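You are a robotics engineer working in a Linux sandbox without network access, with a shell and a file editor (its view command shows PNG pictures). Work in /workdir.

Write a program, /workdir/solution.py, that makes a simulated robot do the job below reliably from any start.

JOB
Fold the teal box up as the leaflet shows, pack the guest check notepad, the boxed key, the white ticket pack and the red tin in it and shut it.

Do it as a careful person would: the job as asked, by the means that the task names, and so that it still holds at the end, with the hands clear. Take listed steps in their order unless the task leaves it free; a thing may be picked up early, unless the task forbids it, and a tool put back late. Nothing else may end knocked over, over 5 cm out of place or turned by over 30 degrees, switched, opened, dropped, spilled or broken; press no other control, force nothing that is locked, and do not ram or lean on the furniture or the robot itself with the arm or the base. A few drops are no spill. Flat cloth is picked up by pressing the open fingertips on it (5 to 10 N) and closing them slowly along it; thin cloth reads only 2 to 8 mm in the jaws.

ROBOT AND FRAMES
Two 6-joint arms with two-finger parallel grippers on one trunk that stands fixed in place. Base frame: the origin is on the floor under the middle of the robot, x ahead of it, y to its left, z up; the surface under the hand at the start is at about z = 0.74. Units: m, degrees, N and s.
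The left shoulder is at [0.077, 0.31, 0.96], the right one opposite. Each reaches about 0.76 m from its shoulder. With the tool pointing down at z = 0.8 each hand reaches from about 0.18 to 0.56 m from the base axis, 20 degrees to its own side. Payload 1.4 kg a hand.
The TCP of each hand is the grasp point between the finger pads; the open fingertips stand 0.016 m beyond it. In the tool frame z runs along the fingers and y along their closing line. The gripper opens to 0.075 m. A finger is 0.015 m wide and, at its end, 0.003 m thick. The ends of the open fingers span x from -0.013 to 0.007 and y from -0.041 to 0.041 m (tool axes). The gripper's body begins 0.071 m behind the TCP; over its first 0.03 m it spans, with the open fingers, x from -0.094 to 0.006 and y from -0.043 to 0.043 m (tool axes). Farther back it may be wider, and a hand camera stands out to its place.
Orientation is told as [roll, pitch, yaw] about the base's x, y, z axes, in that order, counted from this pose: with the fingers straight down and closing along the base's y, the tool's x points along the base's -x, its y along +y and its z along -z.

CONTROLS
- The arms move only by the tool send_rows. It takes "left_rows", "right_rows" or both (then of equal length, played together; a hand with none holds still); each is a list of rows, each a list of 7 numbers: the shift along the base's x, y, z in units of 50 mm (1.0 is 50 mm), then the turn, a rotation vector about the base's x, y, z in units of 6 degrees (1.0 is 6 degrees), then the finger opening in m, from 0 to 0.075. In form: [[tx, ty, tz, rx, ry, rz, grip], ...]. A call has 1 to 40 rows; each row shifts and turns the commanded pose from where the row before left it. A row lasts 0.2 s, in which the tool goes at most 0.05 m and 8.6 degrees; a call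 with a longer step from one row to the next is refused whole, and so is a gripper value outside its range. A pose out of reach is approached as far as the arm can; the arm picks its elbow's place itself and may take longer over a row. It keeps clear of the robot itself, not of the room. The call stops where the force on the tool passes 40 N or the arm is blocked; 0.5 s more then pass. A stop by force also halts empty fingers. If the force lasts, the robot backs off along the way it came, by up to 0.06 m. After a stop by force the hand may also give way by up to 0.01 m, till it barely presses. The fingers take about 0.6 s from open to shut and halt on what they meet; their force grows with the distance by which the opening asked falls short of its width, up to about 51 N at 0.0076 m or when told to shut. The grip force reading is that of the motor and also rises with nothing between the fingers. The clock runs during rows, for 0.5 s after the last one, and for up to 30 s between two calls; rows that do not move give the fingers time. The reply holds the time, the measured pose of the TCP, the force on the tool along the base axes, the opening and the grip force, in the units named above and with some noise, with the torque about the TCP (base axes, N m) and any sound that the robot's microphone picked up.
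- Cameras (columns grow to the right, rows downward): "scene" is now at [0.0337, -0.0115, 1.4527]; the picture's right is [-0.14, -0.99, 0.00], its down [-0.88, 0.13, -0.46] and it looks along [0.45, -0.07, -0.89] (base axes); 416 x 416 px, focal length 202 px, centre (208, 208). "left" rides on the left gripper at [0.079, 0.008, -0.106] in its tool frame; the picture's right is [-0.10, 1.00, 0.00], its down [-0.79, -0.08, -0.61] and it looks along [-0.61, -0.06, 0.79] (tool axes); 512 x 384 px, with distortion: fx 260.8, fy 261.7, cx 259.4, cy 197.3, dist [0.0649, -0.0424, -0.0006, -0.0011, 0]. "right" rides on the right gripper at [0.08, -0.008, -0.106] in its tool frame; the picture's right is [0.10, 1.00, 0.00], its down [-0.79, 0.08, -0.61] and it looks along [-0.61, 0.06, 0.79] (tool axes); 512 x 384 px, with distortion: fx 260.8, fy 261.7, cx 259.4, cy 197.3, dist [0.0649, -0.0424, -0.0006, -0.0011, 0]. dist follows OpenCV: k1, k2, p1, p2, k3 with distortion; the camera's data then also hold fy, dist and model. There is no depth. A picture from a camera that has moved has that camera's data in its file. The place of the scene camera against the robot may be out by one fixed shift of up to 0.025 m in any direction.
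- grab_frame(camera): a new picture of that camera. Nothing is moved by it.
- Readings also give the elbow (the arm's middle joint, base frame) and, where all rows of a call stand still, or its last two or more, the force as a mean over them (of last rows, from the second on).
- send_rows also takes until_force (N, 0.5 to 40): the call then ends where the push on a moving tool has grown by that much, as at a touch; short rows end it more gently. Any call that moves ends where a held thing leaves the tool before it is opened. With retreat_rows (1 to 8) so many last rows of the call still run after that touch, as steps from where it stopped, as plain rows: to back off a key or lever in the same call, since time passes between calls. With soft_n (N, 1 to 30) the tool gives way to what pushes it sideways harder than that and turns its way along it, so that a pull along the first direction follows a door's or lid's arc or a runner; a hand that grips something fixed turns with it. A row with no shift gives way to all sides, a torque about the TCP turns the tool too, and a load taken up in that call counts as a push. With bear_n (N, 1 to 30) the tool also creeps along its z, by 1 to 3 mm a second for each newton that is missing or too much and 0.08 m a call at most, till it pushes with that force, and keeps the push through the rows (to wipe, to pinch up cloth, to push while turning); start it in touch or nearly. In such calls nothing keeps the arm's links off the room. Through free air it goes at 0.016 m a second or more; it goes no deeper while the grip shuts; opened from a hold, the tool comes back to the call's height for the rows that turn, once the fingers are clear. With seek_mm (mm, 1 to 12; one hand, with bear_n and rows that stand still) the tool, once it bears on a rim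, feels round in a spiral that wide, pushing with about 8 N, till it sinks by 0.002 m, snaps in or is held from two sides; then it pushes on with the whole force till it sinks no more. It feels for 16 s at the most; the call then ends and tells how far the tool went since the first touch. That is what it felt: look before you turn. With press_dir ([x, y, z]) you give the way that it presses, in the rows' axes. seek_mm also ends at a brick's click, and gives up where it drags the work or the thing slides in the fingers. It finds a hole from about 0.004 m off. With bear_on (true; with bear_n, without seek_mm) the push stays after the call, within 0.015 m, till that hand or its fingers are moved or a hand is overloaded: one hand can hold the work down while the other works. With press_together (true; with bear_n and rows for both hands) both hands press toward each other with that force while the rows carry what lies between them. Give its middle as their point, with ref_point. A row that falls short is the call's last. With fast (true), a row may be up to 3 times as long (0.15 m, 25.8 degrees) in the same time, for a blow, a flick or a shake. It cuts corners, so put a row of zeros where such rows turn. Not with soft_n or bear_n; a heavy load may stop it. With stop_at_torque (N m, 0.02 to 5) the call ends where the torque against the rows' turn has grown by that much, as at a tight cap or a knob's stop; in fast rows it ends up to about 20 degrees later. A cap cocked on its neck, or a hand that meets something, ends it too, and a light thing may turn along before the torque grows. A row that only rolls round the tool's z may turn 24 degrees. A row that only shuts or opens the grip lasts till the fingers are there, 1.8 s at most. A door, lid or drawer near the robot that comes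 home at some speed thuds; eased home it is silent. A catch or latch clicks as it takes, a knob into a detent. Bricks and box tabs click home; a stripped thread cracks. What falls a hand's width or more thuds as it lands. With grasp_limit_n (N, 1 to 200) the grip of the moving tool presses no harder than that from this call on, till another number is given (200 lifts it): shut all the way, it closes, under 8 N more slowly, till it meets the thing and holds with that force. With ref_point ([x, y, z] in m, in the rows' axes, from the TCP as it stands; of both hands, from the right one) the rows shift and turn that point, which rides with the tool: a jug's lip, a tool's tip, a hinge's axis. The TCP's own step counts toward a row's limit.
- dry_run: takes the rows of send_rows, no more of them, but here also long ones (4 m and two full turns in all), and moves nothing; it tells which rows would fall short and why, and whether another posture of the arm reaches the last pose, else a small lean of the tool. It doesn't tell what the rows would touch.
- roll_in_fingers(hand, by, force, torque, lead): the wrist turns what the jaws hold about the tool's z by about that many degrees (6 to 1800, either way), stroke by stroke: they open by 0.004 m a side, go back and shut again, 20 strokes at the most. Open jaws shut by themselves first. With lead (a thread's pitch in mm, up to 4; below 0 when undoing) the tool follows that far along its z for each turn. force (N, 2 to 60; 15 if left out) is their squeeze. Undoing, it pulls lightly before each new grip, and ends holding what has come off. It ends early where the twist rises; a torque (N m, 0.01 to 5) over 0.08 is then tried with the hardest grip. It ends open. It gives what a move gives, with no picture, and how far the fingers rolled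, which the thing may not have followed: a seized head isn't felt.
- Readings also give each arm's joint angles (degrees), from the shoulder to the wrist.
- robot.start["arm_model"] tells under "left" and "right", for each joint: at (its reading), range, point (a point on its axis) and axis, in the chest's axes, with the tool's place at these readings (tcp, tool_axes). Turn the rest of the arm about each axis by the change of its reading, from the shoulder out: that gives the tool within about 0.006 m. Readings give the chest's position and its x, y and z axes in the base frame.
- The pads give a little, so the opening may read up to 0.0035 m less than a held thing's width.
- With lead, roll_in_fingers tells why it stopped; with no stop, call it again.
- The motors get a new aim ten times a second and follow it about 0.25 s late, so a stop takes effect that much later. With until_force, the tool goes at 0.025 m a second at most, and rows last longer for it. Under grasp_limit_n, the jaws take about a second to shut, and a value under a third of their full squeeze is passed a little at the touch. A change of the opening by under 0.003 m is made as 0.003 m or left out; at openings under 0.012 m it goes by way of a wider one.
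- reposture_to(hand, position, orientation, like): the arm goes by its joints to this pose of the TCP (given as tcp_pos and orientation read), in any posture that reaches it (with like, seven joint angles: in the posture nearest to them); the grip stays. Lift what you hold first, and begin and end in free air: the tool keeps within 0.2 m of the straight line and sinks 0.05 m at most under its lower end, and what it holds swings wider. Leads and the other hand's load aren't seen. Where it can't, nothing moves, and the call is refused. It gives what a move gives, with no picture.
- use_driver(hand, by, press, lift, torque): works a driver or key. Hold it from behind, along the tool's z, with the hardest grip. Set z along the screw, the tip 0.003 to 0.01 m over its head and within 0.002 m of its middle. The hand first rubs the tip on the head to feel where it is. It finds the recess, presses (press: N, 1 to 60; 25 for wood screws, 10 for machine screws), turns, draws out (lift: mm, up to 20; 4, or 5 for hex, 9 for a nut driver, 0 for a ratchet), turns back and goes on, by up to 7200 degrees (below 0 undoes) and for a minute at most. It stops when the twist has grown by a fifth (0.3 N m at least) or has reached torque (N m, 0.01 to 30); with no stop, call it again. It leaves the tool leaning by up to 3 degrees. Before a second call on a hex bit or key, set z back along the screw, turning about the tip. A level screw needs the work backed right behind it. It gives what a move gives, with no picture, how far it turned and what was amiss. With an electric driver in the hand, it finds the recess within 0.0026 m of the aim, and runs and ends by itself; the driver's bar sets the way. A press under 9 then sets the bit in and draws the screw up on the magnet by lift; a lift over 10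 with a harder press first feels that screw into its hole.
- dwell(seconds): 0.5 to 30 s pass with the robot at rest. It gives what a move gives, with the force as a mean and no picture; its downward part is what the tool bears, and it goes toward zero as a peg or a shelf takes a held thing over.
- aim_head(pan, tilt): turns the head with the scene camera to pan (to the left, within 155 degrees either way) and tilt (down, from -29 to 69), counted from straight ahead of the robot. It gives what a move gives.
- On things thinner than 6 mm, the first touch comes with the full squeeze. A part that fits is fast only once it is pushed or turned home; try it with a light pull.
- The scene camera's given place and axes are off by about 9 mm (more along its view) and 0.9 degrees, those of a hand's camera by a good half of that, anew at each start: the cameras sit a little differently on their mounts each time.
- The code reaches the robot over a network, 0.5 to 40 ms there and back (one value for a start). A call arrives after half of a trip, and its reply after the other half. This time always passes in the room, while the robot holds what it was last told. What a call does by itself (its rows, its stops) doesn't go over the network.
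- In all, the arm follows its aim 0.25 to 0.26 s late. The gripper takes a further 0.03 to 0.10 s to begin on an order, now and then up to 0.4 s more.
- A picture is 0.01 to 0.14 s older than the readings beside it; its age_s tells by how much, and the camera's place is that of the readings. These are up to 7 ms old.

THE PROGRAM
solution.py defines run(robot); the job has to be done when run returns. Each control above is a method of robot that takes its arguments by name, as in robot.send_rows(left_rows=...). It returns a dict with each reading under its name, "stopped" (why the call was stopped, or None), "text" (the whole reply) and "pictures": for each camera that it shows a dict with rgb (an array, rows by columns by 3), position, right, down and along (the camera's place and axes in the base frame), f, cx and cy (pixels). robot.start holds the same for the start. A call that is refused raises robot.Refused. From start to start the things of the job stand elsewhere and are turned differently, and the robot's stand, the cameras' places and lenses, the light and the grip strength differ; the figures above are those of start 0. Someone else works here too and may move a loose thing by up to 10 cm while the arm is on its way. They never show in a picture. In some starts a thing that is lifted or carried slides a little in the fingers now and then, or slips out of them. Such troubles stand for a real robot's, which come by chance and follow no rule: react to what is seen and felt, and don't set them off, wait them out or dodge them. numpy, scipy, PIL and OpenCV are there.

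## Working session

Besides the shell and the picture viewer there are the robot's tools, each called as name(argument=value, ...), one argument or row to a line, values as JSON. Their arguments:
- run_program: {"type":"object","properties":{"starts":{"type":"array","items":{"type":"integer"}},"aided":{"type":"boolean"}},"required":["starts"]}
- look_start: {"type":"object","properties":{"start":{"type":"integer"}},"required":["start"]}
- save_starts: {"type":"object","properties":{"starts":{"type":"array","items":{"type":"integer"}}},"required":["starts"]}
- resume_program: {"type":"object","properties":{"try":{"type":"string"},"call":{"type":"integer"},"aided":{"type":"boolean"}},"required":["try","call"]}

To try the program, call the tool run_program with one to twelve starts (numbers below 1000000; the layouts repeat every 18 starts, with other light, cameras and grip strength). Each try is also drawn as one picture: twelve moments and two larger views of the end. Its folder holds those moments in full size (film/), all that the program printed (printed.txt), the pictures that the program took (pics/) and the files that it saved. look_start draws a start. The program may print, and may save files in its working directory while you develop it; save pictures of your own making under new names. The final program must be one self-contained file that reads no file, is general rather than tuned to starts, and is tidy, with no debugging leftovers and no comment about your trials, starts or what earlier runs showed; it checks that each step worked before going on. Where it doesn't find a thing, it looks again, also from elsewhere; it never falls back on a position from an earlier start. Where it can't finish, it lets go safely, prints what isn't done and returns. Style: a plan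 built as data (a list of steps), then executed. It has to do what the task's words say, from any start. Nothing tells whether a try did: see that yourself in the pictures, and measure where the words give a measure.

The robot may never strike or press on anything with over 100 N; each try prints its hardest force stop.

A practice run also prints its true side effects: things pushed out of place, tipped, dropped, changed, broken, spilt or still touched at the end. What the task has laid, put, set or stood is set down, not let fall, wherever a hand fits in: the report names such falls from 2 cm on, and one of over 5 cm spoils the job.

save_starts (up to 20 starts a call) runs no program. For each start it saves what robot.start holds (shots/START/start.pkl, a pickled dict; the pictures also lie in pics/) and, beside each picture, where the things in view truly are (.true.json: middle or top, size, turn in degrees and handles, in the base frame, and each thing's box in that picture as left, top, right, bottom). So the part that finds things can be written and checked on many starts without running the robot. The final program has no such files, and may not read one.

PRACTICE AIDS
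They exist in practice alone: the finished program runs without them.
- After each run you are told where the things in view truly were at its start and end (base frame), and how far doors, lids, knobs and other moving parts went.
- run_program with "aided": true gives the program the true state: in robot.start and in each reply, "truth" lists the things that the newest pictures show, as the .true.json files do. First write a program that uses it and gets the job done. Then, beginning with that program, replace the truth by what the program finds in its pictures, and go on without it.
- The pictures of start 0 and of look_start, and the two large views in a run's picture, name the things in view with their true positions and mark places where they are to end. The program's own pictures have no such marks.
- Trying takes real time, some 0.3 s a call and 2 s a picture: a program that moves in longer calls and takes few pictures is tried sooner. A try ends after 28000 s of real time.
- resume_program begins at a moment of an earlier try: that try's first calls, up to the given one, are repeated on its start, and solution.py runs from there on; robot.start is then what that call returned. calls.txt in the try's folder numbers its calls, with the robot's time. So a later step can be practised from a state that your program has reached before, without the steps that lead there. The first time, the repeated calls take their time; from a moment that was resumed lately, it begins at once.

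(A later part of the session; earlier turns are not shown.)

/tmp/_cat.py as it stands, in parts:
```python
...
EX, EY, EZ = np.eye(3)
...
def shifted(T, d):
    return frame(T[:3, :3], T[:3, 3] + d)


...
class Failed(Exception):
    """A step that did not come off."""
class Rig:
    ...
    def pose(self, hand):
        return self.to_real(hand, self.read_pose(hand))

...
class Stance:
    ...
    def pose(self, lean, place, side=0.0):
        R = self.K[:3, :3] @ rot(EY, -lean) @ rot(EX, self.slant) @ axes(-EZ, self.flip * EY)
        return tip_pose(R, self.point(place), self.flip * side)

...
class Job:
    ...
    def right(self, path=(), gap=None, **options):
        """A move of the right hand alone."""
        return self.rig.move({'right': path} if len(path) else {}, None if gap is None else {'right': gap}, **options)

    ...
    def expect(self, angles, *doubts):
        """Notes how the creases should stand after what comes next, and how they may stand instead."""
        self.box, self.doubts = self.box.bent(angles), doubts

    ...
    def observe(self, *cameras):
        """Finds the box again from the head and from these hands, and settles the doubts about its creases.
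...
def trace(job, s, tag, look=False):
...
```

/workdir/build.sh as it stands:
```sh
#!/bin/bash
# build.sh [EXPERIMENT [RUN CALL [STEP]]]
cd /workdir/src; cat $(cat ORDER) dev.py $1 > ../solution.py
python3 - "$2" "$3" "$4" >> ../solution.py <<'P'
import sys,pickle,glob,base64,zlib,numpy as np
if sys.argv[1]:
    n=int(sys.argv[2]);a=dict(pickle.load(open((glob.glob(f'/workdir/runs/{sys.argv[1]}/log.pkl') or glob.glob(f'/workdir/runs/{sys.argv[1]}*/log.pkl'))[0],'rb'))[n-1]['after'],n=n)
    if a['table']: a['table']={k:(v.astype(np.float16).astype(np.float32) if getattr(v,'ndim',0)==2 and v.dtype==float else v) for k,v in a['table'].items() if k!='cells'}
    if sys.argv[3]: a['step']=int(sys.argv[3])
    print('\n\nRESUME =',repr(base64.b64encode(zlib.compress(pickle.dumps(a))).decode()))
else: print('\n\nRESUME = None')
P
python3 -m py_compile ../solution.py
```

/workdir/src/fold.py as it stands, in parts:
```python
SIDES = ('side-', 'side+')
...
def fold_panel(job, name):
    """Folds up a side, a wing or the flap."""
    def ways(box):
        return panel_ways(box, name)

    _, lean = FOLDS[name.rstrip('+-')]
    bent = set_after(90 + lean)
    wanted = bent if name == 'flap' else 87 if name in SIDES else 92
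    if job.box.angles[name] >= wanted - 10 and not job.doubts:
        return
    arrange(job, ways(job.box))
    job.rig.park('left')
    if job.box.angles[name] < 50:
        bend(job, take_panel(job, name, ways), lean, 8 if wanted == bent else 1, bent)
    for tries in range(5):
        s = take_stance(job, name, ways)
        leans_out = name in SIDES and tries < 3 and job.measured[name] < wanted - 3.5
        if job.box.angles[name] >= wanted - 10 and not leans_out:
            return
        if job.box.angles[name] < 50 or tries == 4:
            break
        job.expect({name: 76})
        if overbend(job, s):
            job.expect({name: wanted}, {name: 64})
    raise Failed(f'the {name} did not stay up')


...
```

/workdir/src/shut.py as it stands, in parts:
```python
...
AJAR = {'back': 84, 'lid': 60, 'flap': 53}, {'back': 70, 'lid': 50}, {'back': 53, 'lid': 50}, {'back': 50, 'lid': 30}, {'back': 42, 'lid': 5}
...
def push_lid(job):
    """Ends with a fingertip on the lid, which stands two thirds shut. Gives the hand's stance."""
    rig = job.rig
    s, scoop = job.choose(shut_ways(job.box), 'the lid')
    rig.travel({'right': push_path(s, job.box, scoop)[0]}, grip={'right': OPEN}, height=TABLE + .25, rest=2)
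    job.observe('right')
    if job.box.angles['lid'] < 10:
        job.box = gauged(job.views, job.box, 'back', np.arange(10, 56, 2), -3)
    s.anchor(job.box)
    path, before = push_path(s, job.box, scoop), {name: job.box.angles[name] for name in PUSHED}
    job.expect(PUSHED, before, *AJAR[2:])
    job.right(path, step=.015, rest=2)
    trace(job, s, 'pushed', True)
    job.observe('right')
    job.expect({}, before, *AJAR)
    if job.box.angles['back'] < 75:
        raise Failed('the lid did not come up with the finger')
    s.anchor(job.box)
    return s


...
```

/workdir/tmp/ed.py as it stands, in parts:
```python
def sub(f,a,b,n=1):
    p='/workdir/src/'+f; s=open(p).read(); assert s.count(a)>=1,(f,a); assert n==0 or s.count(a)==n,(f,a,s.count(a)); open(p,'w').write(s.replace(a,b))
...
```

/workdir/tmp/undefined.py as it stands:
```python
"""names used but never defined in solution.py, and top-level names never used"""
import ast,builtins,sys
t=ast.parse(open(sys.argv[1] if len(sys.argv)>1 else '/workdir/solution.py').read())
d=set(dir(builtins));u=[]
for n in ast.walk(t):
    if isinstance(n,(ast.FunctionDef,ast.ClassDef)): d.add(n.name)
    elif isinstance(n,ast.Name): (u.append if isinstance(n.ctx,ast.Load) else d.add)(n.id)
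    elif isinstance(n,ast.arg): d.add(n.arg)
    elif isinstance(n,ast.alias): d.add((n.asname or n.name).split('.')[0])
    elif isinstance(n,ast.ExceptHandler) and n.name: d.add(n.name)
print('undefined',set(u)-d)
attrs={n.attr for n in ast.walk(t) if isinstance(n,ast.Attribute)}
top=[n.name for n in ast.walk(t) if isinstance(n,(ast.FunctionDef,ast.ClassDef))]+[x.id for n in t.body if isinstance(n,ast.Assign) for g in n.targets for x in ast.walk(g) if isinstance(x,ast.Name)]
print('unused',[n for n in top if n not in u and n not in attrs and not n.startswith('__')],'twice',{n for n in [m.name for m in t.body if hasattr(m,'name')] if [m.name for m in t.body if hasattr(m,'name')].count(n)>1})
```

```bash
cd /workdir && cp -r src old/src13 && python3 - <<'E'
import sys; sys.path.insert(0,'tmp')
from ed import *
sub('fold.py',"leans_out = name in SIDES and tries < 3 and job.measured[name] < wanted - 3.5","leans_out = name != 'flap' and tries < 3 and job.measured[name] < wanted - 3.5")
sub('shut.py',"""    trace(job, s, 'pushed', True)
    job.observe('right')
""","""    trace(job, s, 'pushed', True)
    if rig.pose('right')[2, 3] > path[-1][2, 3] + .018:
        job.expect(AJAR[-1], *AJAR)
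        job.right([shifted(rig.pose('right'), .06 * EZ)], step=.01)
        raise Failed('something holds the lid up')
    job.observe('right')
""")
E
cat tmp/ed.py; cat src/cam.py src/table.py src/calib.py
```

```text
def sub(f,a,b,n=1):
    p='/workdir/src/'+f; s=open(p).read(); assert s.count(a)>=1,(f,a); assert n==0 or s.count(a)==n,(f,a,s.count(a)); open(p,'w').write(s.replace(a,b))
def between(f,a,b,new):
    """replace from the start of a up to the start of b"""
    p='/workdir/src/'+f; s=open(p).read(); i=s.index(a); j=s.index(b,i+1) if b else len(s); open(p,'w').write(s[:i]+new+s[j:])


class View:
    """A picture with its lens, the place of its camera and the pixels that the arms leave free."""

    def __init__(self, pic):
        self.rgb = np.ascontiguousarray(pic['rgb'])
        self.f = np.array([pic['f'], pic.get('fy') or pic['f']], float)
        self.c = np.array([pic['cx'], pic['cy']], float) - 0.5
        self.dist = np.zeros(5) if pic.get('dist') is None else np.array(pic['dist'], float)
        R = np.column_stack([pic['right'], pic['down'], pic['along']])
        self.T = frame(Rot.from_matrix(R).as_matrix(), pic['position'])
        self.free = np.zeros(self.rgb.shape[:2], np.uint8)
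        self.free[2:-2, 2:-2] = 1
        self.smooth = cv2.GaussianBlur(self.rgb.astype(np.float32), (0, 0), 0.7)
        r, g, b = np.moveaxis(self.smooth, 2, 0)
        washed_out = np.interp(np.minimum(g, b), (232, 252), (1, 1.9)).astype(np.float32)
        self.teal = washed_out * (g + b - 2 * r) / (r + g + b + 20)
        self.light = np.log(g + 10)

    def pixels(self, P):
        """Pixels of points given in the camera's own axes."""
        z = np.maximum(P[..., 2], 1e-3)
        x, y = np.clip(P[..., 0] / z, -30, 30), np.clip(P[..., 1] / z, -30, 30)
        k1, k2, p1, p2, k3 = self.dist
        r2 = np.minimum(x * x + y * y, 2.0)
        g = 1 + r2 * (k1 + r2 * (k2 + r2 * k3))
        u = np.stack([x * g + 2 * p1 * x * y + p2 * (r2 + 2 * x * x), y * g + p1 * (r2 + 2 * y * y) + 2 * p2 * x * y], -1)
        return np.where(P[..., 2:] > 1e-3, u * self.f + self.c, -1e4)

    def project(self, pts):
        return self.pixels(apply(inv(self.T), pts))

    def covered(self, parts, margin):
        """The pixels that convex bodies cover."""
        mask = np.zeros_like(self.free)
        for part in parts:
            P = apply(inv(self.T), part)
            near, far = P[P[:, 2] <= .02], P[P[:, 2] > .02]
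            if len(far):
                cuts = [a + (b - a) * (.02 - a[2]) / (b[2] - a[2]) for a in near for b in far]
                hull = cv2.convexHull(self.pixels(np.vstack([far, *cuts])).astype(np.int32))
                cv2.fillConvexPoly(mask, hull, 1)
                cv2.polylines(mask, [hull], True, 1, 2 * margin)
        return mask


def sample(image, uv):
    uv = uv.astype(np.float32)
    return cv2.remap(image, uv[..., 0], uv[..., 1], cv2.INTER_LINEAR)


def grid(T, xs, ys):
    """Points of a frame's plane: rows along its x, columns along its y."""
    X, Y = np.meshgrid(xs, ys, indexing='ij')
    return apply(T, np.stack([X, Y, 0 * X], -1))


THICK = .016
NOTEPAD, KEY, TICKETS, TIN = 'guest check notepad', 'boxed key', 'white ticket pack', 'red tin'
SIZES = {NOTEPAD: (.108, .054), KEY: (.146, .038), TICKETS: (.064, .032), TIN: (.04, .04)}

# Colours as (brightness, red, blue) against the table's mat, on a log scale: the least and the most of each.
TONE_STEP = (.15, .035, .04)
LOOKS = {NOTEPAD: [((-.5, -.24, .16), (.7, -.07, .32)), ((.3, -.2, .1), (.7, -.03, .3))],
         KEY: [((-1.2, .08, -.12), (-.25, .2, .05)), ((-1.0, .1, -.4), (-.1, .22, -.1))],
         TICKETS: [((.05, .05, .01), (.7, .17, .11)), ((-.2, .12, .01), (.4, .28, .1))],
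         TIN: [((-.9, .33, -.7), (.1, .95, .02))],
         'mat': [((-1.1, -.03, -.03), (.08, .025, .03))],
         'card': [((-1.5, -1.3, -.1), (.5, -.35, .2))],
         'wood': [((0, .14, -.4), (.6, .26, -.1))],
         'grey': [((-.3, -.03, .09), (.5, .04, .16)), ((-2.5, -.05, -.05), (-1.2, .05, .15))]}

# Colours that a thing takes on in a glare, though they are not its alone.
GLARES = {NOTEPAD: [((0, -.12, .04), (.7, .08, .2))], TICKETS: [((.12, -.02, 0), (.7, .1, .16))],
          KEY: [((-1.3, .03, -.5), (0, .32, .06))], TIN: [((-.4, .17, -.7), (.5, .4, -.14))]}


def tones(rgb, mat):
    c = np.log((rgb + 8) / (mat + 8))
    return np.stack([c.mean(-1), c[..., 0] - c[..., 1], c[..., 2] - c[..., 1]], -1)


def unlike(tone, looks):
    """How far colours lie outside those of a kind of thing."""
    return np.min([np.linalg.norm((tone - np.clip(tone, *ends)) / TONE_STEP, axis=-1) for ends in looks], 0)


def sheen(brightness, cell):
    """How much brighter than the mat the surroundings of each cell are."""
    every = int(.012 / cell)
    return cv2.resize(np.maximum(ndimage.median_filter(brightness[::every, ::every], 13), 0), brightness.shape[::-1])


def mat_colour(views, box):
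    """The commonest colour round the far part of the flat box."""
    P = grid(box.T, np.arange(-.22, .22, .008), np.arange(-.25, .38, .008)).reshape(-1, 3)
    depth = np.max([depth_inside(PANELS[n][3], apply(inv(box.T), P)[:, :2]) for n in NAMES], 0)
    P = P[None, (depth < -.015) & (depth > -.06) & (P[:, 0] > box.T[0, 3] - .04)]
    colours = np.vstack([sample(v.smooth, uv)[(sample(v.free, uv) > 0) & (sample(v.teal, uv) < .15)] for v in views for uv in [v.project(P)]])
    tone = tones(colours, 0) / (.3, .04, .04)
    alike = np.linalg.norm(tone[::10, None] - tone, axis=2) < 1
    return np.median(colours[alike[alike.sum(1).argmax()]], 0)


def footprint(name, T, margin=0.0):
    length, width = np.array(SIZES[name]) / 2 + margin
    return apply(T, [(-length, -width, 0), (length, -width, 0), (length, width, 0), (-length, width, 0)])


def match_thing(view, mat, box, name, middle, span, cell, yaws, doubt):
    """The places, at the height of the middle and within a span of it, that look most like a thing, and how much so.
    The thing's top has to show its colours, and the table or the card has to show round its outline."""
    length, width = SIZES[name]
    sight = view.T[:3, 3] - middle
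    foot = sight * (1, 1, 0) * THICK / sight[2]
    reach = int((np.hypot(length, width) / 2 + np.linalg.norm(foot) + .016) / cell)
    steps = np.arange(-int(span / cell) - reach, int(span / cell) + reach + 1) * cell
    P = grid(frame(None, middle + THICK * EZ), steps, steps)
    uv = view.project(P)
    blur = .002 / cell * (view.camera in HANDS)
    tone, free = tones(ndimage.gaussian_filter(sample(view.smooth, uv), (blur, blur, 0)), mat), sample(view.free, uv)
    tone[..., 0] -= sheen(tone[..., 0] * free, cell)
    far = {kind: unlike(tone, looks) for kind, looks in LOOKS.items()}
    on_box = sample(view.covered([box.corners(n) for n in NAMES], 8), uv)
    ground = np.clip(2 - np.minimum(far['mat'], far['card'] + 2 * (on_box == 0)), 0, 1)
    votes = np.min([far[kind] for kind in LOOKS if kind != name], 0) - 1.5 * far[name]
    votes = np.clip(np.maximum(votes, .8 * np.minimum(far['mat'], 1) - unlike(tone, GLARES[name])), -1, 1) * free
    ground = ground * free - 2 * np.maximum(votes, 0)
    P = P[reach:-reach, reach:-reach] - THICK * EZ
    near = np.arange(-reach, reach + 1) * cell

    def match(yaw):
        x, y, _ = np.moveaxis([abs(grid(inv(frame(rot(EZ, yaw), share * foot)), near, near)) for share in (0, .5, 1)], -1, 0)
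        outside = np.hypot(x, y) - width / 2 if name == TIN else np.maximum(x - length / 2, y - width / 2)
        face, ring = np.clip(.5 - outside[0] / cell, 0, 1), np.clip(.5 + (.006 - abs(outside.min(0) - .008)) / cell, 0, 1)
        return sum(cv2.matchTemplate(image.astype(np.float32), (mask / mask.sum()).astype(np.float32), cv2.TM_CCORR)
                   for image, mask in ((votes, face), (ground * .7, ring)))

    scores = np.array([match(yaw) for yaw in yaws[:1 if name == TIN else None]]) - doubt(P)
    best = scores.max(0)
    tops = np.argwhere(best == ndimage.maximum_filter(best, int(.05 / cell)))
    return [(frame(rot(EZ, yaws[scores[:, i, j].argmax()]), P[i, j]), best[i, j]) for i, j in tops[np.argsort(-best[tuple(tops.T)])[:4]]]


def stands_out(view, mat, name, T):
    """How clearly a thing is set off from what lies round it, on the side where it is least so: from 0 to 1."""
    size, contrasts = np.array([*SIZES[name], 0]) / 2, [1]
    for out in (EX, EY, -EX, -EY):
        edge = size * (out + np.outer(np.linspace(-.5, .5, 9), np.cross(EZ, out)) * (.5 if name == TIN else 1))
        facing = np.dot(apply(inv(T), view.T[:3, 3]) - size * out, out) > 0
        uv = view.project(apply(T, [edge - .007 * out + THICK * EZ, edge + .008 * out + THICK * EZ * (not facing)]))
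        free = sample(view.free, uv).all(0)
        if free.sum() > 3:
            inner, outer = np.median(tones(sample(view.smooth, uv), mat)[:, free], 1)
            contrasts.append(np.linalg.norm((inner - outer) / TONE_STEP))
    return min(contrasts)


def find_thing(view, mat, box, name, middle, span, doubt):
    rough = match_thing(view, mat, box, name, middle, span, .003, range(0, 180, 6), doubt)
    fine = [match_thing(view, mat, box, name, T[:3, 3], .018, .0015, yaw_of(T) + np.arange(-8, 9, 2), doubt)[0]
            for T, score in rough if score > rough[0][1] - .7]
    return max(((T, score - .7 * (1 - stands_out(view, mat, name, T))) for T, score in fine), key=lambda find: find[1])


class Table:
    """The table top as one picture from above shows it: its edges, and what stands on it and has to be kept clear of.
    That is all that is neither mat nor part of the job: low at the front of the table, tall at its back."""
    CELL, CORNER, SHAPE = .005, np.array([0, -.95, TABLE]), (200, 310)

    def __init__(self, view, mat, box, things):
        self.cells = grid(frame(None, self.CORNER), *(np.arange(n) * self.CELL for n in self.SHAPE))
        uv = view.project(self.cells)
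        colours = sample(view.smooth, uv)
        tone = tones(colours, mat)
        even = np.linalg.norm([ndimage.gaussian_gradient_magnitude(tone[..., k], .7) / most for k, most in enumerate((.05, .025, .025))], axis=0) < 1
        plain, shiny = (ndimage.binary_opening(even & mask & (sample(view.free, uv) > 0), np.ones((3, 3))) for mask in
                        (unlike(tone, LOOKS['mat']) < 1, (unlike(tone * (0, 1, 1), LOOKS['mat']) < 1) | (colours.max(-1) > 245)))
        blank = self.distance([box.corners(n) for n in NAMES])
        ours = (blank < .015) | (self.distance([footprint(name, T) for name, T in things.items()]) < .025)
        reached = ndimage.binary_propagation(plain & (blank < .03), mask=plain | (ours & (blank > .015)))
        self.bare = ndimage.binary_propagation(plain & reached, mask=shiny)
        self.front = np.percentile(self.cells[self.bare, 0], .3) - .015
        self.left = np.percentile(self.cells[self.bare, 1], 99.7) + .015
        taken = ndimage.binary_opening(~ndimage.binary_dilation(self.bare) & ~ours & (self.inset(self.cells) > .025), np.ones((5, 5)))
        tall = taken & (self.cells[..., 0] > self.front + .33)
        self.clutter = ndimage.binary_opening(taken, np.ones((18, 18)))
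        self.low, self.tall = ((ndimage.distance_transform_edt(~mask) - 1) * self.CELL for mask in (taken, tall))

    def distance(self, outlines):
        mask = np.ones(self.SHAPE, np.uint8)
        for outline in outlines:
            cv2.fillConvexPoly(mask, np.round((outline - self.CORNER)[:, 1::-1] / self.CELL).astype(np.int32), 0)
        return ndimage.distance_transform_edt(mask) * self.CELL + mask.all()

    def read(self, field, points):
        i, j = np.moveaxis(np.clip((points - self.CORNER)[..., :2] / self.CELL + .5, 0, np.subtract(self.SHAPE, 1)).astype(int), -1, 0)
        return field[i, j]

    def inset(self, points):
        """How far points lie inside the near and the left edge."""
        return np.minimum(points[..., 0] - self.front, self.left - points[..., 1])

    def clearance(self, points):
        """How far points keep from the obstacles. The tall ones lean back a little."""
        height = points[..., 2] - TABLE
        return np.minimum(np.maximum(self.read(self.low, points), height - .05),
                          np.maximum(self.read(self.tall, points - .15 * height[..., None] * EX), height - .28))


# Leans of the hand (outward, sideways, about itself) from which it looks at the flat box to learn its own errors.
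SURVEY = {'right': [(0, 0, 0), (-22, 0, -85), (10, 35, -30), (-25, -30, 25), (28, -20, 70), (0, 10, 100), (-12, -40, -50)],
          'left': [(0, 0, 0), (-15, 10, 60), (25, 30, 20), (5, -30, -25), (35, -10, -45), (10, 0, -85), (-10, 20, -20)]}
HEAD_POSES = [(-10, 60), (-25, 54), (8, 54)]


def leaning(hand, point, outward, sideways, spin):
    """Tool axes for a hand near a point, counted from the plane of its arm."""
    pan = np.degrees(np.arctan2(point[1] - .3 * SIDE[hand], point[0] - .06))
    return rot(EZ, pan) @ rot(EY, -outward) @ rot(EX, sideways) @ rot(EZ, spin) @ DOWN


def survey_pose(rig, hand, box, lean, lens):
    """A pose with that lean from which the hand's camera sees much of the box's outline, widely spread."""
    rim = apply(box.T, RIM_POINT[~RIM_CREASE])
    mount = inv(lens.tool) @ lens.told
    options = []
    for point in block(np.arange(.24, .56, .04), np.arange(-.5, .25, .05), (TABLE + .13, TABLE + .19)):
        T = frame(leaning(hand, point, *lean), point)
        if rig.room(hand, T) > 8 and rig.table.clearance(apply(T, HAND_OUTLINE)).min() > .055:
            P = apply(inv(T @ mount), rim)
            uv = lens.pixels(P)
            seen = sample(lens.free, uv[None])[0] > 0
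            if seen.sum() > 30:
                options.append((np.sum(seen / np.linalg.norm(P, axis=1)) * np.linalg.det(np.cov(uv[seen].T)) ** .5, T))
    return max(options, key=lambda option: option[0])[1] if options else None


def sighting(view, box, turns, span):
    """The flat box as one picture has it: its pose in the camera's axes and a weight, or None."""
    rough, _ = place_by_outline(view, box, turns, span)
    reaches = (6, 4, 3, 3, 2, 2) if view.camera == 'scene' else (20, 14, 10, 7, 5, 4, 3, 3)
    found, share, info = fit_box([view], rough, (.03, .03, .03, 4, 4, 5), {}, reaches)
    if share < .55:
        return None
    unexplained = np.diag(np.r_[[.001] * 3, [.0035] * 3] ** 2)
    spread = np.linalg.inv(info[:6, :6] + np.eye(6)) + unexplained
    return view, inv(view.T) @ found.T, np.linalg.cholesky(np.linalg.inv(spread)).T


def solve_calibration(rig, sightings, box):
    """Sets the joint offsets, arm bases and camera mounts that make all sightings agree, and gives the box's place.
    Whatever its joints are off by, an arm in its home posture has the fingertips about where they are read."""
    arm = [.7, .35, .3, 3, 2, 3, .0015, .0015, .002, .004, .004, .006, .007, .007, .007]
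    sigma = np.r_[arm, arm, [.02, .02, .02, .012, .012, .012], .2, .2, 30, .002]
    start = level(*box.T[:2, 3], yaw_of(box.T))

    def adopt(u):
        left, right, scene, (x, y, yaw, z) = np.split(u * sigma, (15, 30, 36))
        for hand, p in zip(HANDS, (left, right)):
            home = frame(DOWN, [.35, .3 * SIDE[hand], 1])
            rig.offsets[hand], rig.mounts[hand] = p[:6], twist(p[9:])
            rig.bases[hand] = frame(None, p[6:9] + (home - forward(hand, inverse(hand, home) + p[:6]))[:3, 3])
        rig.mounts['scene'] = twist(scene)
        return start @ frame(rot(EZ, yaw), [x, y, z])

    def misfit(u):
        T = adopt(u)
        errors = [W @ untwist(inv(rig.camera_pose(view) @ seen) @ T) for view, seen, W in sightings]
        return np.concatenate([e / (1 + e @ e / 40) ** .25 for e in errors] + [u])

    return box.at(adopt(least_squares(misfit, np.zeros(len(sigma)), ftol=1e-4).x))


def find_blank(rig):
    for pan, tilt in HEAD_POSES:
        rig.aim_head(pan, tilt)
        seen = sighting(rig.look('scene'), Box(level(.42, -.15, 0)), range(0, 360, 4), .35)
        if seen is not None:
            return seen
    raise Failed('the flat box was not found')


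def calibrate(rig):
    """Uses the flat box as the target that shows the errors of the arms and cameras. Gives the box and the pictures."""
    rig.forget_calibration()
    rig.travel({h: rig.park_pose(h) for h in HANDS}, grip=dict.fromkeys(HANDS, OPEN))
    view, place, _ = first = find_blank(rig)
    box = Box(view.T @ place)
    rig.table = Table(view, mat_colour([view], box), box, {})
    sightings = [first]
    for hand in ('right', 'left'):
        lens = rig.look(hand)
        for lean in SURVEY[hand]:
            T = survey_pose(rig, hand, box, lean, lens)
            if T is not None:
                rig.travel({hand: T}, rest=2)
                seen = sighting(rig.look(hand), box, range(-12, 13, 3), .06)
                if seen is not None:
                    sightings.append(seen)
                    box = solve_calibration(rig, sightings, box)
        rig.park(hand)
    last = find_blank(rig)
    drift = untwist(inv(view.told @ place) @ last[0].told @ last[1])
    if np.hypot(*drift[:2]) > .006 or abs(drift[5]) > .025:
        raise Failed('the box moved while it was being measured')
    box = solve_calibration(rig, sightings + [last], box)
    views = {camera: [view for view, _, _ in sightings + [last] if view.camera == camera] for camera in (*HANDS, 'scene')}
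    if min(len(views[hand]) for hand in HANDS) < 3:
        raise Failed('a hand camera did not make out the box')
    for view in sum(views.values(), []):
        view.T = rig.camera_pose(view)
    return box, views
```

```bash
cd /workdir && cat src/pack.py; grep -h "front pushed" runs/07[5-9]*/dev.txt runs/08*/dev.txt | cut -c1-110
```

```text
# Where the things go: two on the floor of the box, the small ones on top of them.
SLOTS = {NOTEPAD: (0, .033, CARD), KEY: (0, -.025, CARD), TICKETS: (0, -.025, CARD + THICK), TIN: (0, .033, CARD + THICK)}


def top_points(name):
    length, width = SIZES[name]
    return block(np.linspace(-.5, .5, int(length / .01) + 2) * length, np.linspace(-.5, .5, 4) * width, (THICK,))


def inside(box, T):
    x, y, _ = apply(inv(box.T), T[:3, 3])
    return box.angles['front'] > 80 and abs(x) < HX and abs(y) < HY


def stowed(box, name, T):
    """Whether a thing lies in the tray and leaves room for the wings and the flap."""
    x, y, _ = apply(inv(box.T) @ T, top_points(name)).T
    return inside(box, T) and abs(x).max() < .092 and -.061 < y.min() and y.max() < HY + .004


def search(job, name, view, middle, span):
    """The best match for a thing near a point, on the table and in the tray, and its score."""
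    table, mat, box = job.rig.table, job.mats[view.camera], job.box

    def in_tray(points):
        return (abs(apply(inv(box.T), points)[..., :2]) < (HX - .012, HY - .012)).all(-1) & (box.angles['front'] > 80)

    def off_table(points):
        return 9 * ((table.inset(points) < -.005) | (points[..., 0] > .78) | in_tray(points)) + .4 * table.read(table.clutter, points)

    finds = [find_thing(view, mat, box, name, np.array([*middle[:2], TABLE]), span, off_table)]
    if box.angles['front'] > 80:
        finds.append(find_thing(view, mat, box, name, box.T[:3, 3] + SLOTS[name][2] * EZ, HX, lambda points: 9 * ~in_tray(points) - .25))
    note('spot', job, name, view, finds)
    return max(finds, key=lambda find: find[1])


def spot(job, name, hand):
    """Looks for a thing from the hand over it. Notes where it is, and tells whether it was seen."""
    T, score = search(job, name, job.rig.look(hand), job.things[name][:3, 3], .12)
    if score > .7:
        job.things[name] = T
    return score > .7


def overviews(rig):
    """Pictures of the whole table: from the head, then from the hands."""
    for pan, tilt in HEAD_POSES:
        rig.aim_head(pan, tilt)
        yield rig.look('scene')
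    for hand, y in (('left', .15), ('right', -.2)):
        for x, lean in ((.36, 0), (.46, 25)):
            rig.travel({hand: frame(leaning(hand, (x, y), lean, 0, 0), (x, y, 1.0))}, grip={hand: OPEN}, rest=2)
            yield rig.look(hand)
        rig.park(hand)


def locate(job, name):
    """Finds a thing anywhere on the table, looking from one place after the other till it is sure."""
    job.rig.park(*HANDS)
    finds = []
    for view in overviews(job.rig):
        finds.append(search(job, name, view, (.48, -.08), .42))
        if finds[-1][1] > 1.05:
            break
    job.rig.park(*HANDS)
    job.rig.aim_head(*HEAD_POSES[0])
    T, score = max(finds, key=lambda find: find[1])
    if score < .8:
        raise Failed(f'the {name} was not found')
    job.things[name] = T


def grip_ways(name, hand):
    """The ways to take a thing across its width, in its own frame."""
    spare = max(SIZES[name][0] / 2 - .022, 0)
    for slant, along, spin in itertools.product(range(-30, 31, 10), {0, -spare / 2, spare / 2}, range(0, 360, 30 if name == TIN else 180)):
        G = tip_pose(rot(EZ, spin) @ rot(EY, -slant) @ DOWN, [along, 0, .002 + .007 * np.sin(np.radians(abs(slant)))])
        yield Way(slant, hand, [G, shifted(G, .06 * EZ)], abs(slant) / 5 + 200 * abs(along))


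def drag_ways(job, name, shift):
    """The ways to hook the shut fingers over a thing's far edge and draw it along."""
    start, points = job.things[name], around(job, name)
    half = SIZES[name][0] / 2 if name == TIN else np.min(np.array(SIZES[name]) / 2 / (abs(unit(shift) @ start[:3, :2]) + 1e-6))
    for hand, beyond, lean, spin in itertools.product(HANDS, (.014, .007, .002), (10, 30, 42, 49, 55), (90, -90, 0)):
        point = start[:3, 3] - unit(shift) * (half + beyond) + (THICK - .6 * beyond) * EZ
        T = tip_pose(leaning(hand, point, lean, 0, spin), point)
        poses = [T, shifted(T, .04 * EZ), shifted(T, shift + beyond * unit(shift))]
        if job.rig.room(hand, np.array(poses)).min() > 0 and job.rig.table.inset(point) > .01:
            yield Way(shift, hand, poses, lean / 15 - 600 * beyond, clear_of(points, [*poses, shifted(T, shift / 2)], 0))


def around(job, name):
    """Points of the box and of the other things."""
    return np.vstack([rim_points(job.box, above=.008)] + [apply(T, top_points(n)) for n, T in job.things.items() if n != name])


def open_spots(job, name, box_places, margin):
    """Places on the table for a thing that keep off the other things and off the box at all these places."""
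    table = job.rig.table
    spots = np.array([level(x, y, yaw) for x in np.arange(table.front + .04, .62, .025)
                      for y in np.arange(-.16, table.left - .03, .025) for yaw in range(0, 360, 30)])
    points = apply_all(spots, top_points(name))
    taken = table.distance([job.box.at(T).corners(n) for T in box_places for n in NAMES] + [footprint(n, T) for n, T in job.things.items() if n != name])
    return spots[(table.read(taken, points).min(1) > margin) & (table.inset(points).min(1) > .015) & (table.clearance(points).min(1) > .02)]


@functools.lru_cache(1)
def raised_lid(box):
    return rim_points(box, ('lid', 'flap', 'wing-', 'wing+'), .06)


def off_lid(job, place, way):
    """By how many millimetres more than it must the hand keeps off the raised lid on its way down to a thing."""
    return clear_of(raised_lid(job.box), [shifted(place @ way.poses[0], z * EZ) for z in (0, .03, .06)], OPEN) - 10


def holds(job, name):
    """The ways to take a thing where it lies, each with its merit."""
    start, points = job.things[name], around(job, name)
    for way in (way for hand in HANDS for way in grip_ways(name, hand)):
        merit = job.merit(way, start[None])[0]
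        room = min(clear_of(points, start @ way.poses, opening(name)), off_lid(job, start, way)) if merit > -50 else -1
        if room > 0:
            yield way, min(merit, room + 5)


def plan_carry(job, name, goals, worths):
    """The best way to carry a thing to one of the goals, and that goal; or None."""
    points, width, options = around(job, name), SIZES[name][1], []
    for way, first in holds(job, name) if len(goals) else ():
        merits = np.minimum(job.merit(way, goals), first) + worths
        options += [(merits[k], way, goals[k]) for k in np.argsort(-merits)[:6] if merits[k] > -50]
    for merit, way, goal in sorted(options, key=lambda option: -option[0]):
        if clear_of(points, [shifted(goal @ way.poses[0], z * EZ) for z in (0, .03, .06)], width + .006) > -4 and off_lid(job, goal, way) > 0:
            note('carry', job, name, merit, way, goal)
            return way, goal


def opening(name):
    return min(SIZES[name][1] + .024, OPEN)


def fly(job, hand, T, **options):
    """Takes a hand to a pose, as low as the box lets it."""
    rims = rim_points(job.box)
    track = np.array(job.rig.route(hand, T, TABLE + .07))[:, :2, 3]
    near = np.linalg.norm(rims[:, None, :2] - track, axis=2).min(1) < .13
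    job.rig.travel({hand: T}, height=rims[near, 2].max(initial=TABLE + .025) + .05, rest=2, **options)


def approach(job, name, hand, T, gap):
    """Brings the hand over a thing and looks again. Gives how the thing lies against where it was thought to lie, or None
    if it has gone. Where the head has twice seen it and the hand twice has not, the head is believed."""
    rig, before = job.rig, job.things[name]
    rig.park(*(other for other in HANDS if other != hand))
    fly(job, hand, T, grip={hand: gap})
    if not spot(job, name, hand):
        again = np.linalg.norm(job.missed.get(name, np.inf) - before[:3, 3]) < .015
        job.missed[name] = before[:3, 3]
        return (np.zeros(3), 0) if again else None
    change, job.things[name] = inv(before) @ job.things[name], before
    turn = 0 if name == TIN else (yaw_of(change) + 90) % 180 - 90
    if np.linalg.norm(change[:2, 3]) < .04 and abs(turn) < 15:
        return change[:3, 3], turn


def lower(job, hand, T, beyond):
    job.rig.move({hand: [shifted(T, .015 * EZ)]}, step=.025)
    job.rig.move({hand: [shifted(T, -beyond * EZ)]}, step=.006, rest=2)


def set_down(job, name, way, goal):
    rig, hand = job.rig, way.hand
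    fly(job, hand, goal @ way.poses[1])
    if inside(job.box, goal):
        slot = inv(job.box.T) @ goal
        job.observe(hand)
        goal = job.box.T @ slot
        if rig.room(hand, goal @ way.poses).min() < 0:
            raise Failed('the box is no longer within reach')
        fly(job, hand, goal @ way.poses[1])
    if rig.gap(hand) < SIZES[name][1] - .006:
        return False
    T = goal @ way.poses[0]
    lower(job, hand, T, .006)
    rig.move({}, grip={hand: min(rig.gap(hand) + .009, OPEN)}, rest=1)
    job.things[name] = goal
    rig.move({hand: [shifted(T, z * EZ) for z in (.02, .09)]}, step=.03, rest=2)
    return spot(job, name, hand)


def carry(job, name, way, goal):
    """Picks a thing up and sets it down at the goal. Tells whether it is known where the thing lies afterwards."""
    rig, hand, width = job.rig, way.hand, SIZES[name][1]
    seen = approach(job, name, hand, job.things[name] @ way.poses[1], opening(name))
    if seen is None:
        return False
    (shift, turn), ahead = seen, unit(way.poses[0][:3, 0] * (1, 1, 0))
    doubtful = np.clip(np.dot(shift, ahead), *np.array([-.001, .001]) * abs(way.how))
    start = job.things[name] = job.things[name] @ frame(rot(EZ, turn), shift - doubtful * ahead)
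    T = start @ way.poses[0]
    rig.move({hand: [shifted(T, .05 * EZ)]})
    lower(job, hand, T, .002)
    rig.move({}, grip={hand: 0}, grasp_limit_n=25, rest=2)
    if abs(rig.gap(hand) - width + .001) > .005:
        rig.move({}, grip={hand: opening(name)}, rest=1)
        return False
    try:
        return set_down(job, name, way, goal)
    except Failed:
        if abs(rig.gap(hand) - width + .001) < .005:
            set_down(job, name, way, start)
        raise


def plan_drag(job, name):
    """The way to draw a thing to where it is best gripped."""
    table, start = job.rig.table, job.things[name]
    box = table.distance([job.box.corners(n) for n in NAMES])
    taken = np.minimum(box, table.distance([footprint(n, T) for n, T in job.things.items() if n != name]))
    goals = np.array([shifted(start, [*polar(far, bearing), 0]) for far in (.04, .07, .11, .15) for bearing in range(0, 360, 15)])
    swept = np.array([apply_all(start + share * (goals - start), top_points(name)) for share in np.linspace(0, 1, 6)])
    room = np.min([table.read(taken, swept), table.clearance(swept), table.inset(swept) - .01], 0).min(2)
    worths = np.max([job.merit(way, goals) for hand in HANDS for way in grip_ways(name, hand)], 0) + 300 * np.minimum(room[-1], .025)
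    worths += 100 * np.minimum(table.read(box, swept[-1]).min(1), .06) - 20 * np.linalg.norm((goals - start)[:, :2, 3], axis=1)
    free = np.flatnonzero((room.min(0) >= np.minimum(room[0], .012)) & (room[-1] > .012))
    ways = []
    for k in free[np.argsort(-worths[free])[:20]]:
        for way in drag_ways(job, name, (goals[k] - start)[:3, 3]):
            way.cost += worths[free].max() - worths[k]
            ways.append(way)
    return job.best(ways, f'the {name}')


def drag(job, name):
    """Draws a thing that no hand can grip to where one can. Each time that it stays behind, the fingers reach farther over it."""
    rig, start, way = job.rig, job.things[name], plan_drag(job, name)
    hand, ahead = way.hand, unit(way.how)
    seen = approach(job, name, hand, way.poses[1], .03)
    if seen is not None:
        in_vain = sum(np.linalg.norm((before - start)[:3, 3]) < .015 for before in job.dragged)
        job.dragged.append(start)
        T = shifted(way.poses[0], start[:3, :3] @ seen[0] / 2 - min(.005 * in_vain, .02) * ahead)
        rig.move({hand: [shifted(T, .02 * EZ)]}, grip={hand: 0}, grasp_limit_n=25, rest=1)
        rig.make_up(hand, shifted(T, .02 * EZ))
        rig.move({hand: [shifted(rig.target(hand), -.024 * EZ)]}, step=.006, rest=2)
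        path = [loaded(hand, P, 2 * ahead - 5 * EZ) for P in np.linspace(T, shifted(way.poses[2], .01 * ahead), 6)]
        if rig.move({hand: path[:1]}, step=.008, rest=1):
            rig.move({hand: path[1:]}, step=.007, rest=2)
        rig.move({hand: [shifted(rig.pose(hand), z * EZ - .004 * ahead) for z in (.005, .07)]})
    return False


def shift_thing(job, name, plan):
    """Carries a thing as planned, or with no plan draws it nearer; then makes sure where it is."""
    if not (carry(job, name, *plan) if plan else drag(job, name)):
        locate(job, name)
        job.observe()


def clear_away(job, box_places):
    """Sets aside the things that lie on the box or too near it at any of these places."""
    table = job.rig.table
    swept = table.distance([job.box.at(T).corners(n) for T in box_places for n in NAMES])

    def in_the_way(name):
        return name in job.loose_things() and table.read(swept, apply(job.things[name], top_points(name))).min() < .004

    def aside(name):
        spots = open_spots(job, name, [job.box.T, *box_places], .018)
        effort = 10 * np.linalg.norm((spots - job.things[name])[:, :2, 3], axis=1) + 50 * np.maximum(spots[:, 0, 3] - .46, 0)
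        return spots, 60 * np.minimum(table.read(swept, spots[:, :3, 3]), .12) - effort

    for name in filter(in_the_way, SLOTS):
        locate(job, name)
        for _ in range(4):
            if in_the_way(name):
                shift_thing(job, name, plan_carry(job, name, *aside(name)))
        job.rig.park(*HANDS)
        job.observe()


def slots(box, name):
    return np.array([box.T @ frame(rot(EZ, turn), SLOTS[name]) for turn in range(0, 360, 30 if name == TIN else 180)])


def pack_ways(box, name):
    return [Way(way, 'right', slot @ way.poses, way.cost) for slot in slots(box, name) for way in grip_ways(name, 'right')]


def easy_ways(box):
    return [way for way in pack_ways(box, KEY) if way.cost < 3]


def lay_ready(job):
    """Lays the box where it can be both packed and shut."""
    arrange(job, easy_ways(job.box), shut_ways(job.box), brace_ways(job.box), aside=40)


def relay_spots(job, name):
    """Places between the arms, and how well the right hand gets a thing from each of them into the box."""
    spots = open_spots(job, name, [job.box.T], .035)
    spots = spots[spots[:, 1, 3] < .13]
    tall = rim_points(job.box, above=.03)
    apart = np.linalg.norm(spots[:, None, :2, 3] - tall[:, :2], axis=2).min(1)
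    onward = np.full(len(spots), -199.0)
    for way in sorted({way.how for way in pack_ways(job.box, name) if job.merit(way)[0] > -5}, key=lambda way: way.cost):
        merits = job.merit(way, spots)
        for k in np.flatnonzero((merits > np.maximum(onward + 2, -50)) & (apart < .14)):
            merits[k] -= 100 * (off_lid(job, spots[k], way) < 8)
        onward = np.where(merits > onward + 2, merits, onward)
    return spots, onward + 100 * np.minimum(apart, .15)


def plan_packing(job, name):
    return plan_carry(job, name, slots(job.box, name), 0) or plan_carry(job, name, *relay_spots(job, name))


def pack(job, name):
    """Puts a thing in the box, by way of a place between the arms if the hand that reaches it does not reach the box.
    If the box leaves no such place, it is slid aside."""
    job.rig.park(*HANDS)
    job.observe()
    arrange(job, easy_ways(job.box))
    locate(job, name)
    for _ in range(8):
        if stowed(job.box, name, job.things[name]):
            return
        plan = plan_packing(job, name)
        if plan is None and any(holds(job, name)):
            arrange(job, easy_ways(job.box), aside=200)
            plan = plan_packing(job, name)
        shift_thing(job, name, plan)
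    raise Failed(f'the {name} did not get into the box')
#771    front pushed [-52 126  22 133] lean 4.8 gap 74.7 0.5 F [-1  1  1] 0.01 back:22 wing+:87 (0.427,-0.358,
#715    front pushed [-52 123  22 130] lean 5.0 gap 74.5 0.6 F [-2 -1  1] 0.03  (0.411,-0.335,24)
#681    front pushed [-51 125  23 131] lean 4.5 gap 74.9 0.3 F [-2 -1 -1] 0.03 back ear+:86 (0.423,-0.298,30)
#734    front pushed [-50 122  24 129] lean 4.7 gap 74.7 0.1 F [-1  0  0] 0.03  (0.340,-0.405,5)
#816    front pushed [-50 124  25 130] lean 4.7 gap 75.0 0.0 F [-2 -1  0] 0.05 back ear+:86 (0.370,-0.397,15)
#675    front pushed [-52 125  23 131] lean 4.8 gap 74.8 0.5 F [-2  0  1] 0.03  (0.388,-0.358,18)
#719    front pushed [-50 127  25 133] lean 4.8 gap 75.1 0.1 F [-2  0  0] 0.00 back ear-:85 (0.404,-0.343,26)
#737    front pushed [-50 123  25 130] lean 4.9 gap 74.7 1.3 F [-2 -1  0] 0.02 back ear+:84 (0.411,-0.361,20)
#726    front pushed [-52 126  22 131] lean 4.4 gap 74.9 0.1 F [-1 -1  1] 0.05  (0.435,-0.291,28)
#751    front pushed [-51 124  24 129] lean 4.4 gap 75.0 0.4 F [-1 -1  1] 0.05  (0.416,-0.298,26)
#697    front pushed [-52 123  23 129] lean 4.6 gap 74.8 0.3 F [-1 -1  0] -0.03  (0.416,-0.318,24)
#692    front pushed [-53 123  22 129] lean 4.7 gap 74.7 0.0 F [-2 -1  0] 0.05  (0.395,-0.351,19)
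#713    front pushed [-52 123  22 129] lean 4.4 gap 75.0 0.0 F [ 0 -1  0] 0.02 back ear+:87 (0.438,-0.340,20)
#733    front pushed [-51 124  24 131] lean 5.1 gap 74.8 0.1 F [-2 -1  0] 0.03 wing+:88 (0.427,-0.349,24)
#796    front pushed [-53 125  22 131] lean 4.8 gap 74.8 0.5 F [-2  0  2] 0.01  (0.429,-0.360,15)
#903    front pushed [-51 125  24 132] lean 5.0 gap 75.0 0.1 F [-2 -1  0] 0.00 flap:61 (0.428,-0.367,26)
#823    front pushed [-51 128  23 135] lean 5.3 gap 74.5 0.3 F [-1  0  1] 0.03 lid:51 back ear+:86 (0.473,-0.3
#699    front pushed [-53 122  22 128] lean 4.7 gap 74.9 0.1 F [-2 -1  0] 0.07 back ear+:85 (0.398,-0.356,19)
#793    front pushed [-51 125  23 130] lean 4.4 gap 75.0 0.0 F [-1  0  0] 0.01  (0.371,-0.381,9)
#790    front pushed [-52 125  22 131] lean 4.9 gap 74.8 0.2 F [-2 -1  1] 0.01  (0.472,-0.333,15)
#831    front pushed [-49 127  25 134] lean 5.1 gap 74.7 0.5 F [-1 -1  0] 0.03 lid:51 back ear-:84 (0.470,-0.3
#644    front pushed [-51 124  23 130] lean 4.5 gap 74.7 0.3 F [-2  0 -1] -0.01 
#639    front pushed [-52 125  23 131] lean 4.8 gap 75.0 0.1 F [-1  0  0] 0.03 
#659    front pushed [-53 125  21 131] lean 4.7 gap 74.7 0.5 F [-2  0  0] -0.02 
#677    front pushed [-51 125  23 131] lean 4.6 gap 74.8 0.2 F [-2 -1  0] 0.03 
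#678    front pushed [-52 124  22 130] lean 4.8 gap 74.8 0.3 F [-1 -1  0] 0.02 
#692    front pushed [-74 151   1 151] lean -0.2 gap 75.0 1.6 F [-4 -2 10] 0.45 
#644    front pushed [-50 124  25 130] lean 4.8 gap 75.0 0.3 F [-1 -1  1] 0.01 
#638    front pushed [-49 124  25 130] lean 4.7 gap 74.4 0.5 F [-2 -2  0] -0.01 
#701    front pushed [-50 125  25 131] lean 4.7 gap 74.6 0.5 F [-1  0  0] 0.01 
```

```bash
cd /workdir && ./build.sh "" && python3 tmp/undefined.py
```

```text
undefined set()
unused ['run', 'run'] twice {'run'}
```

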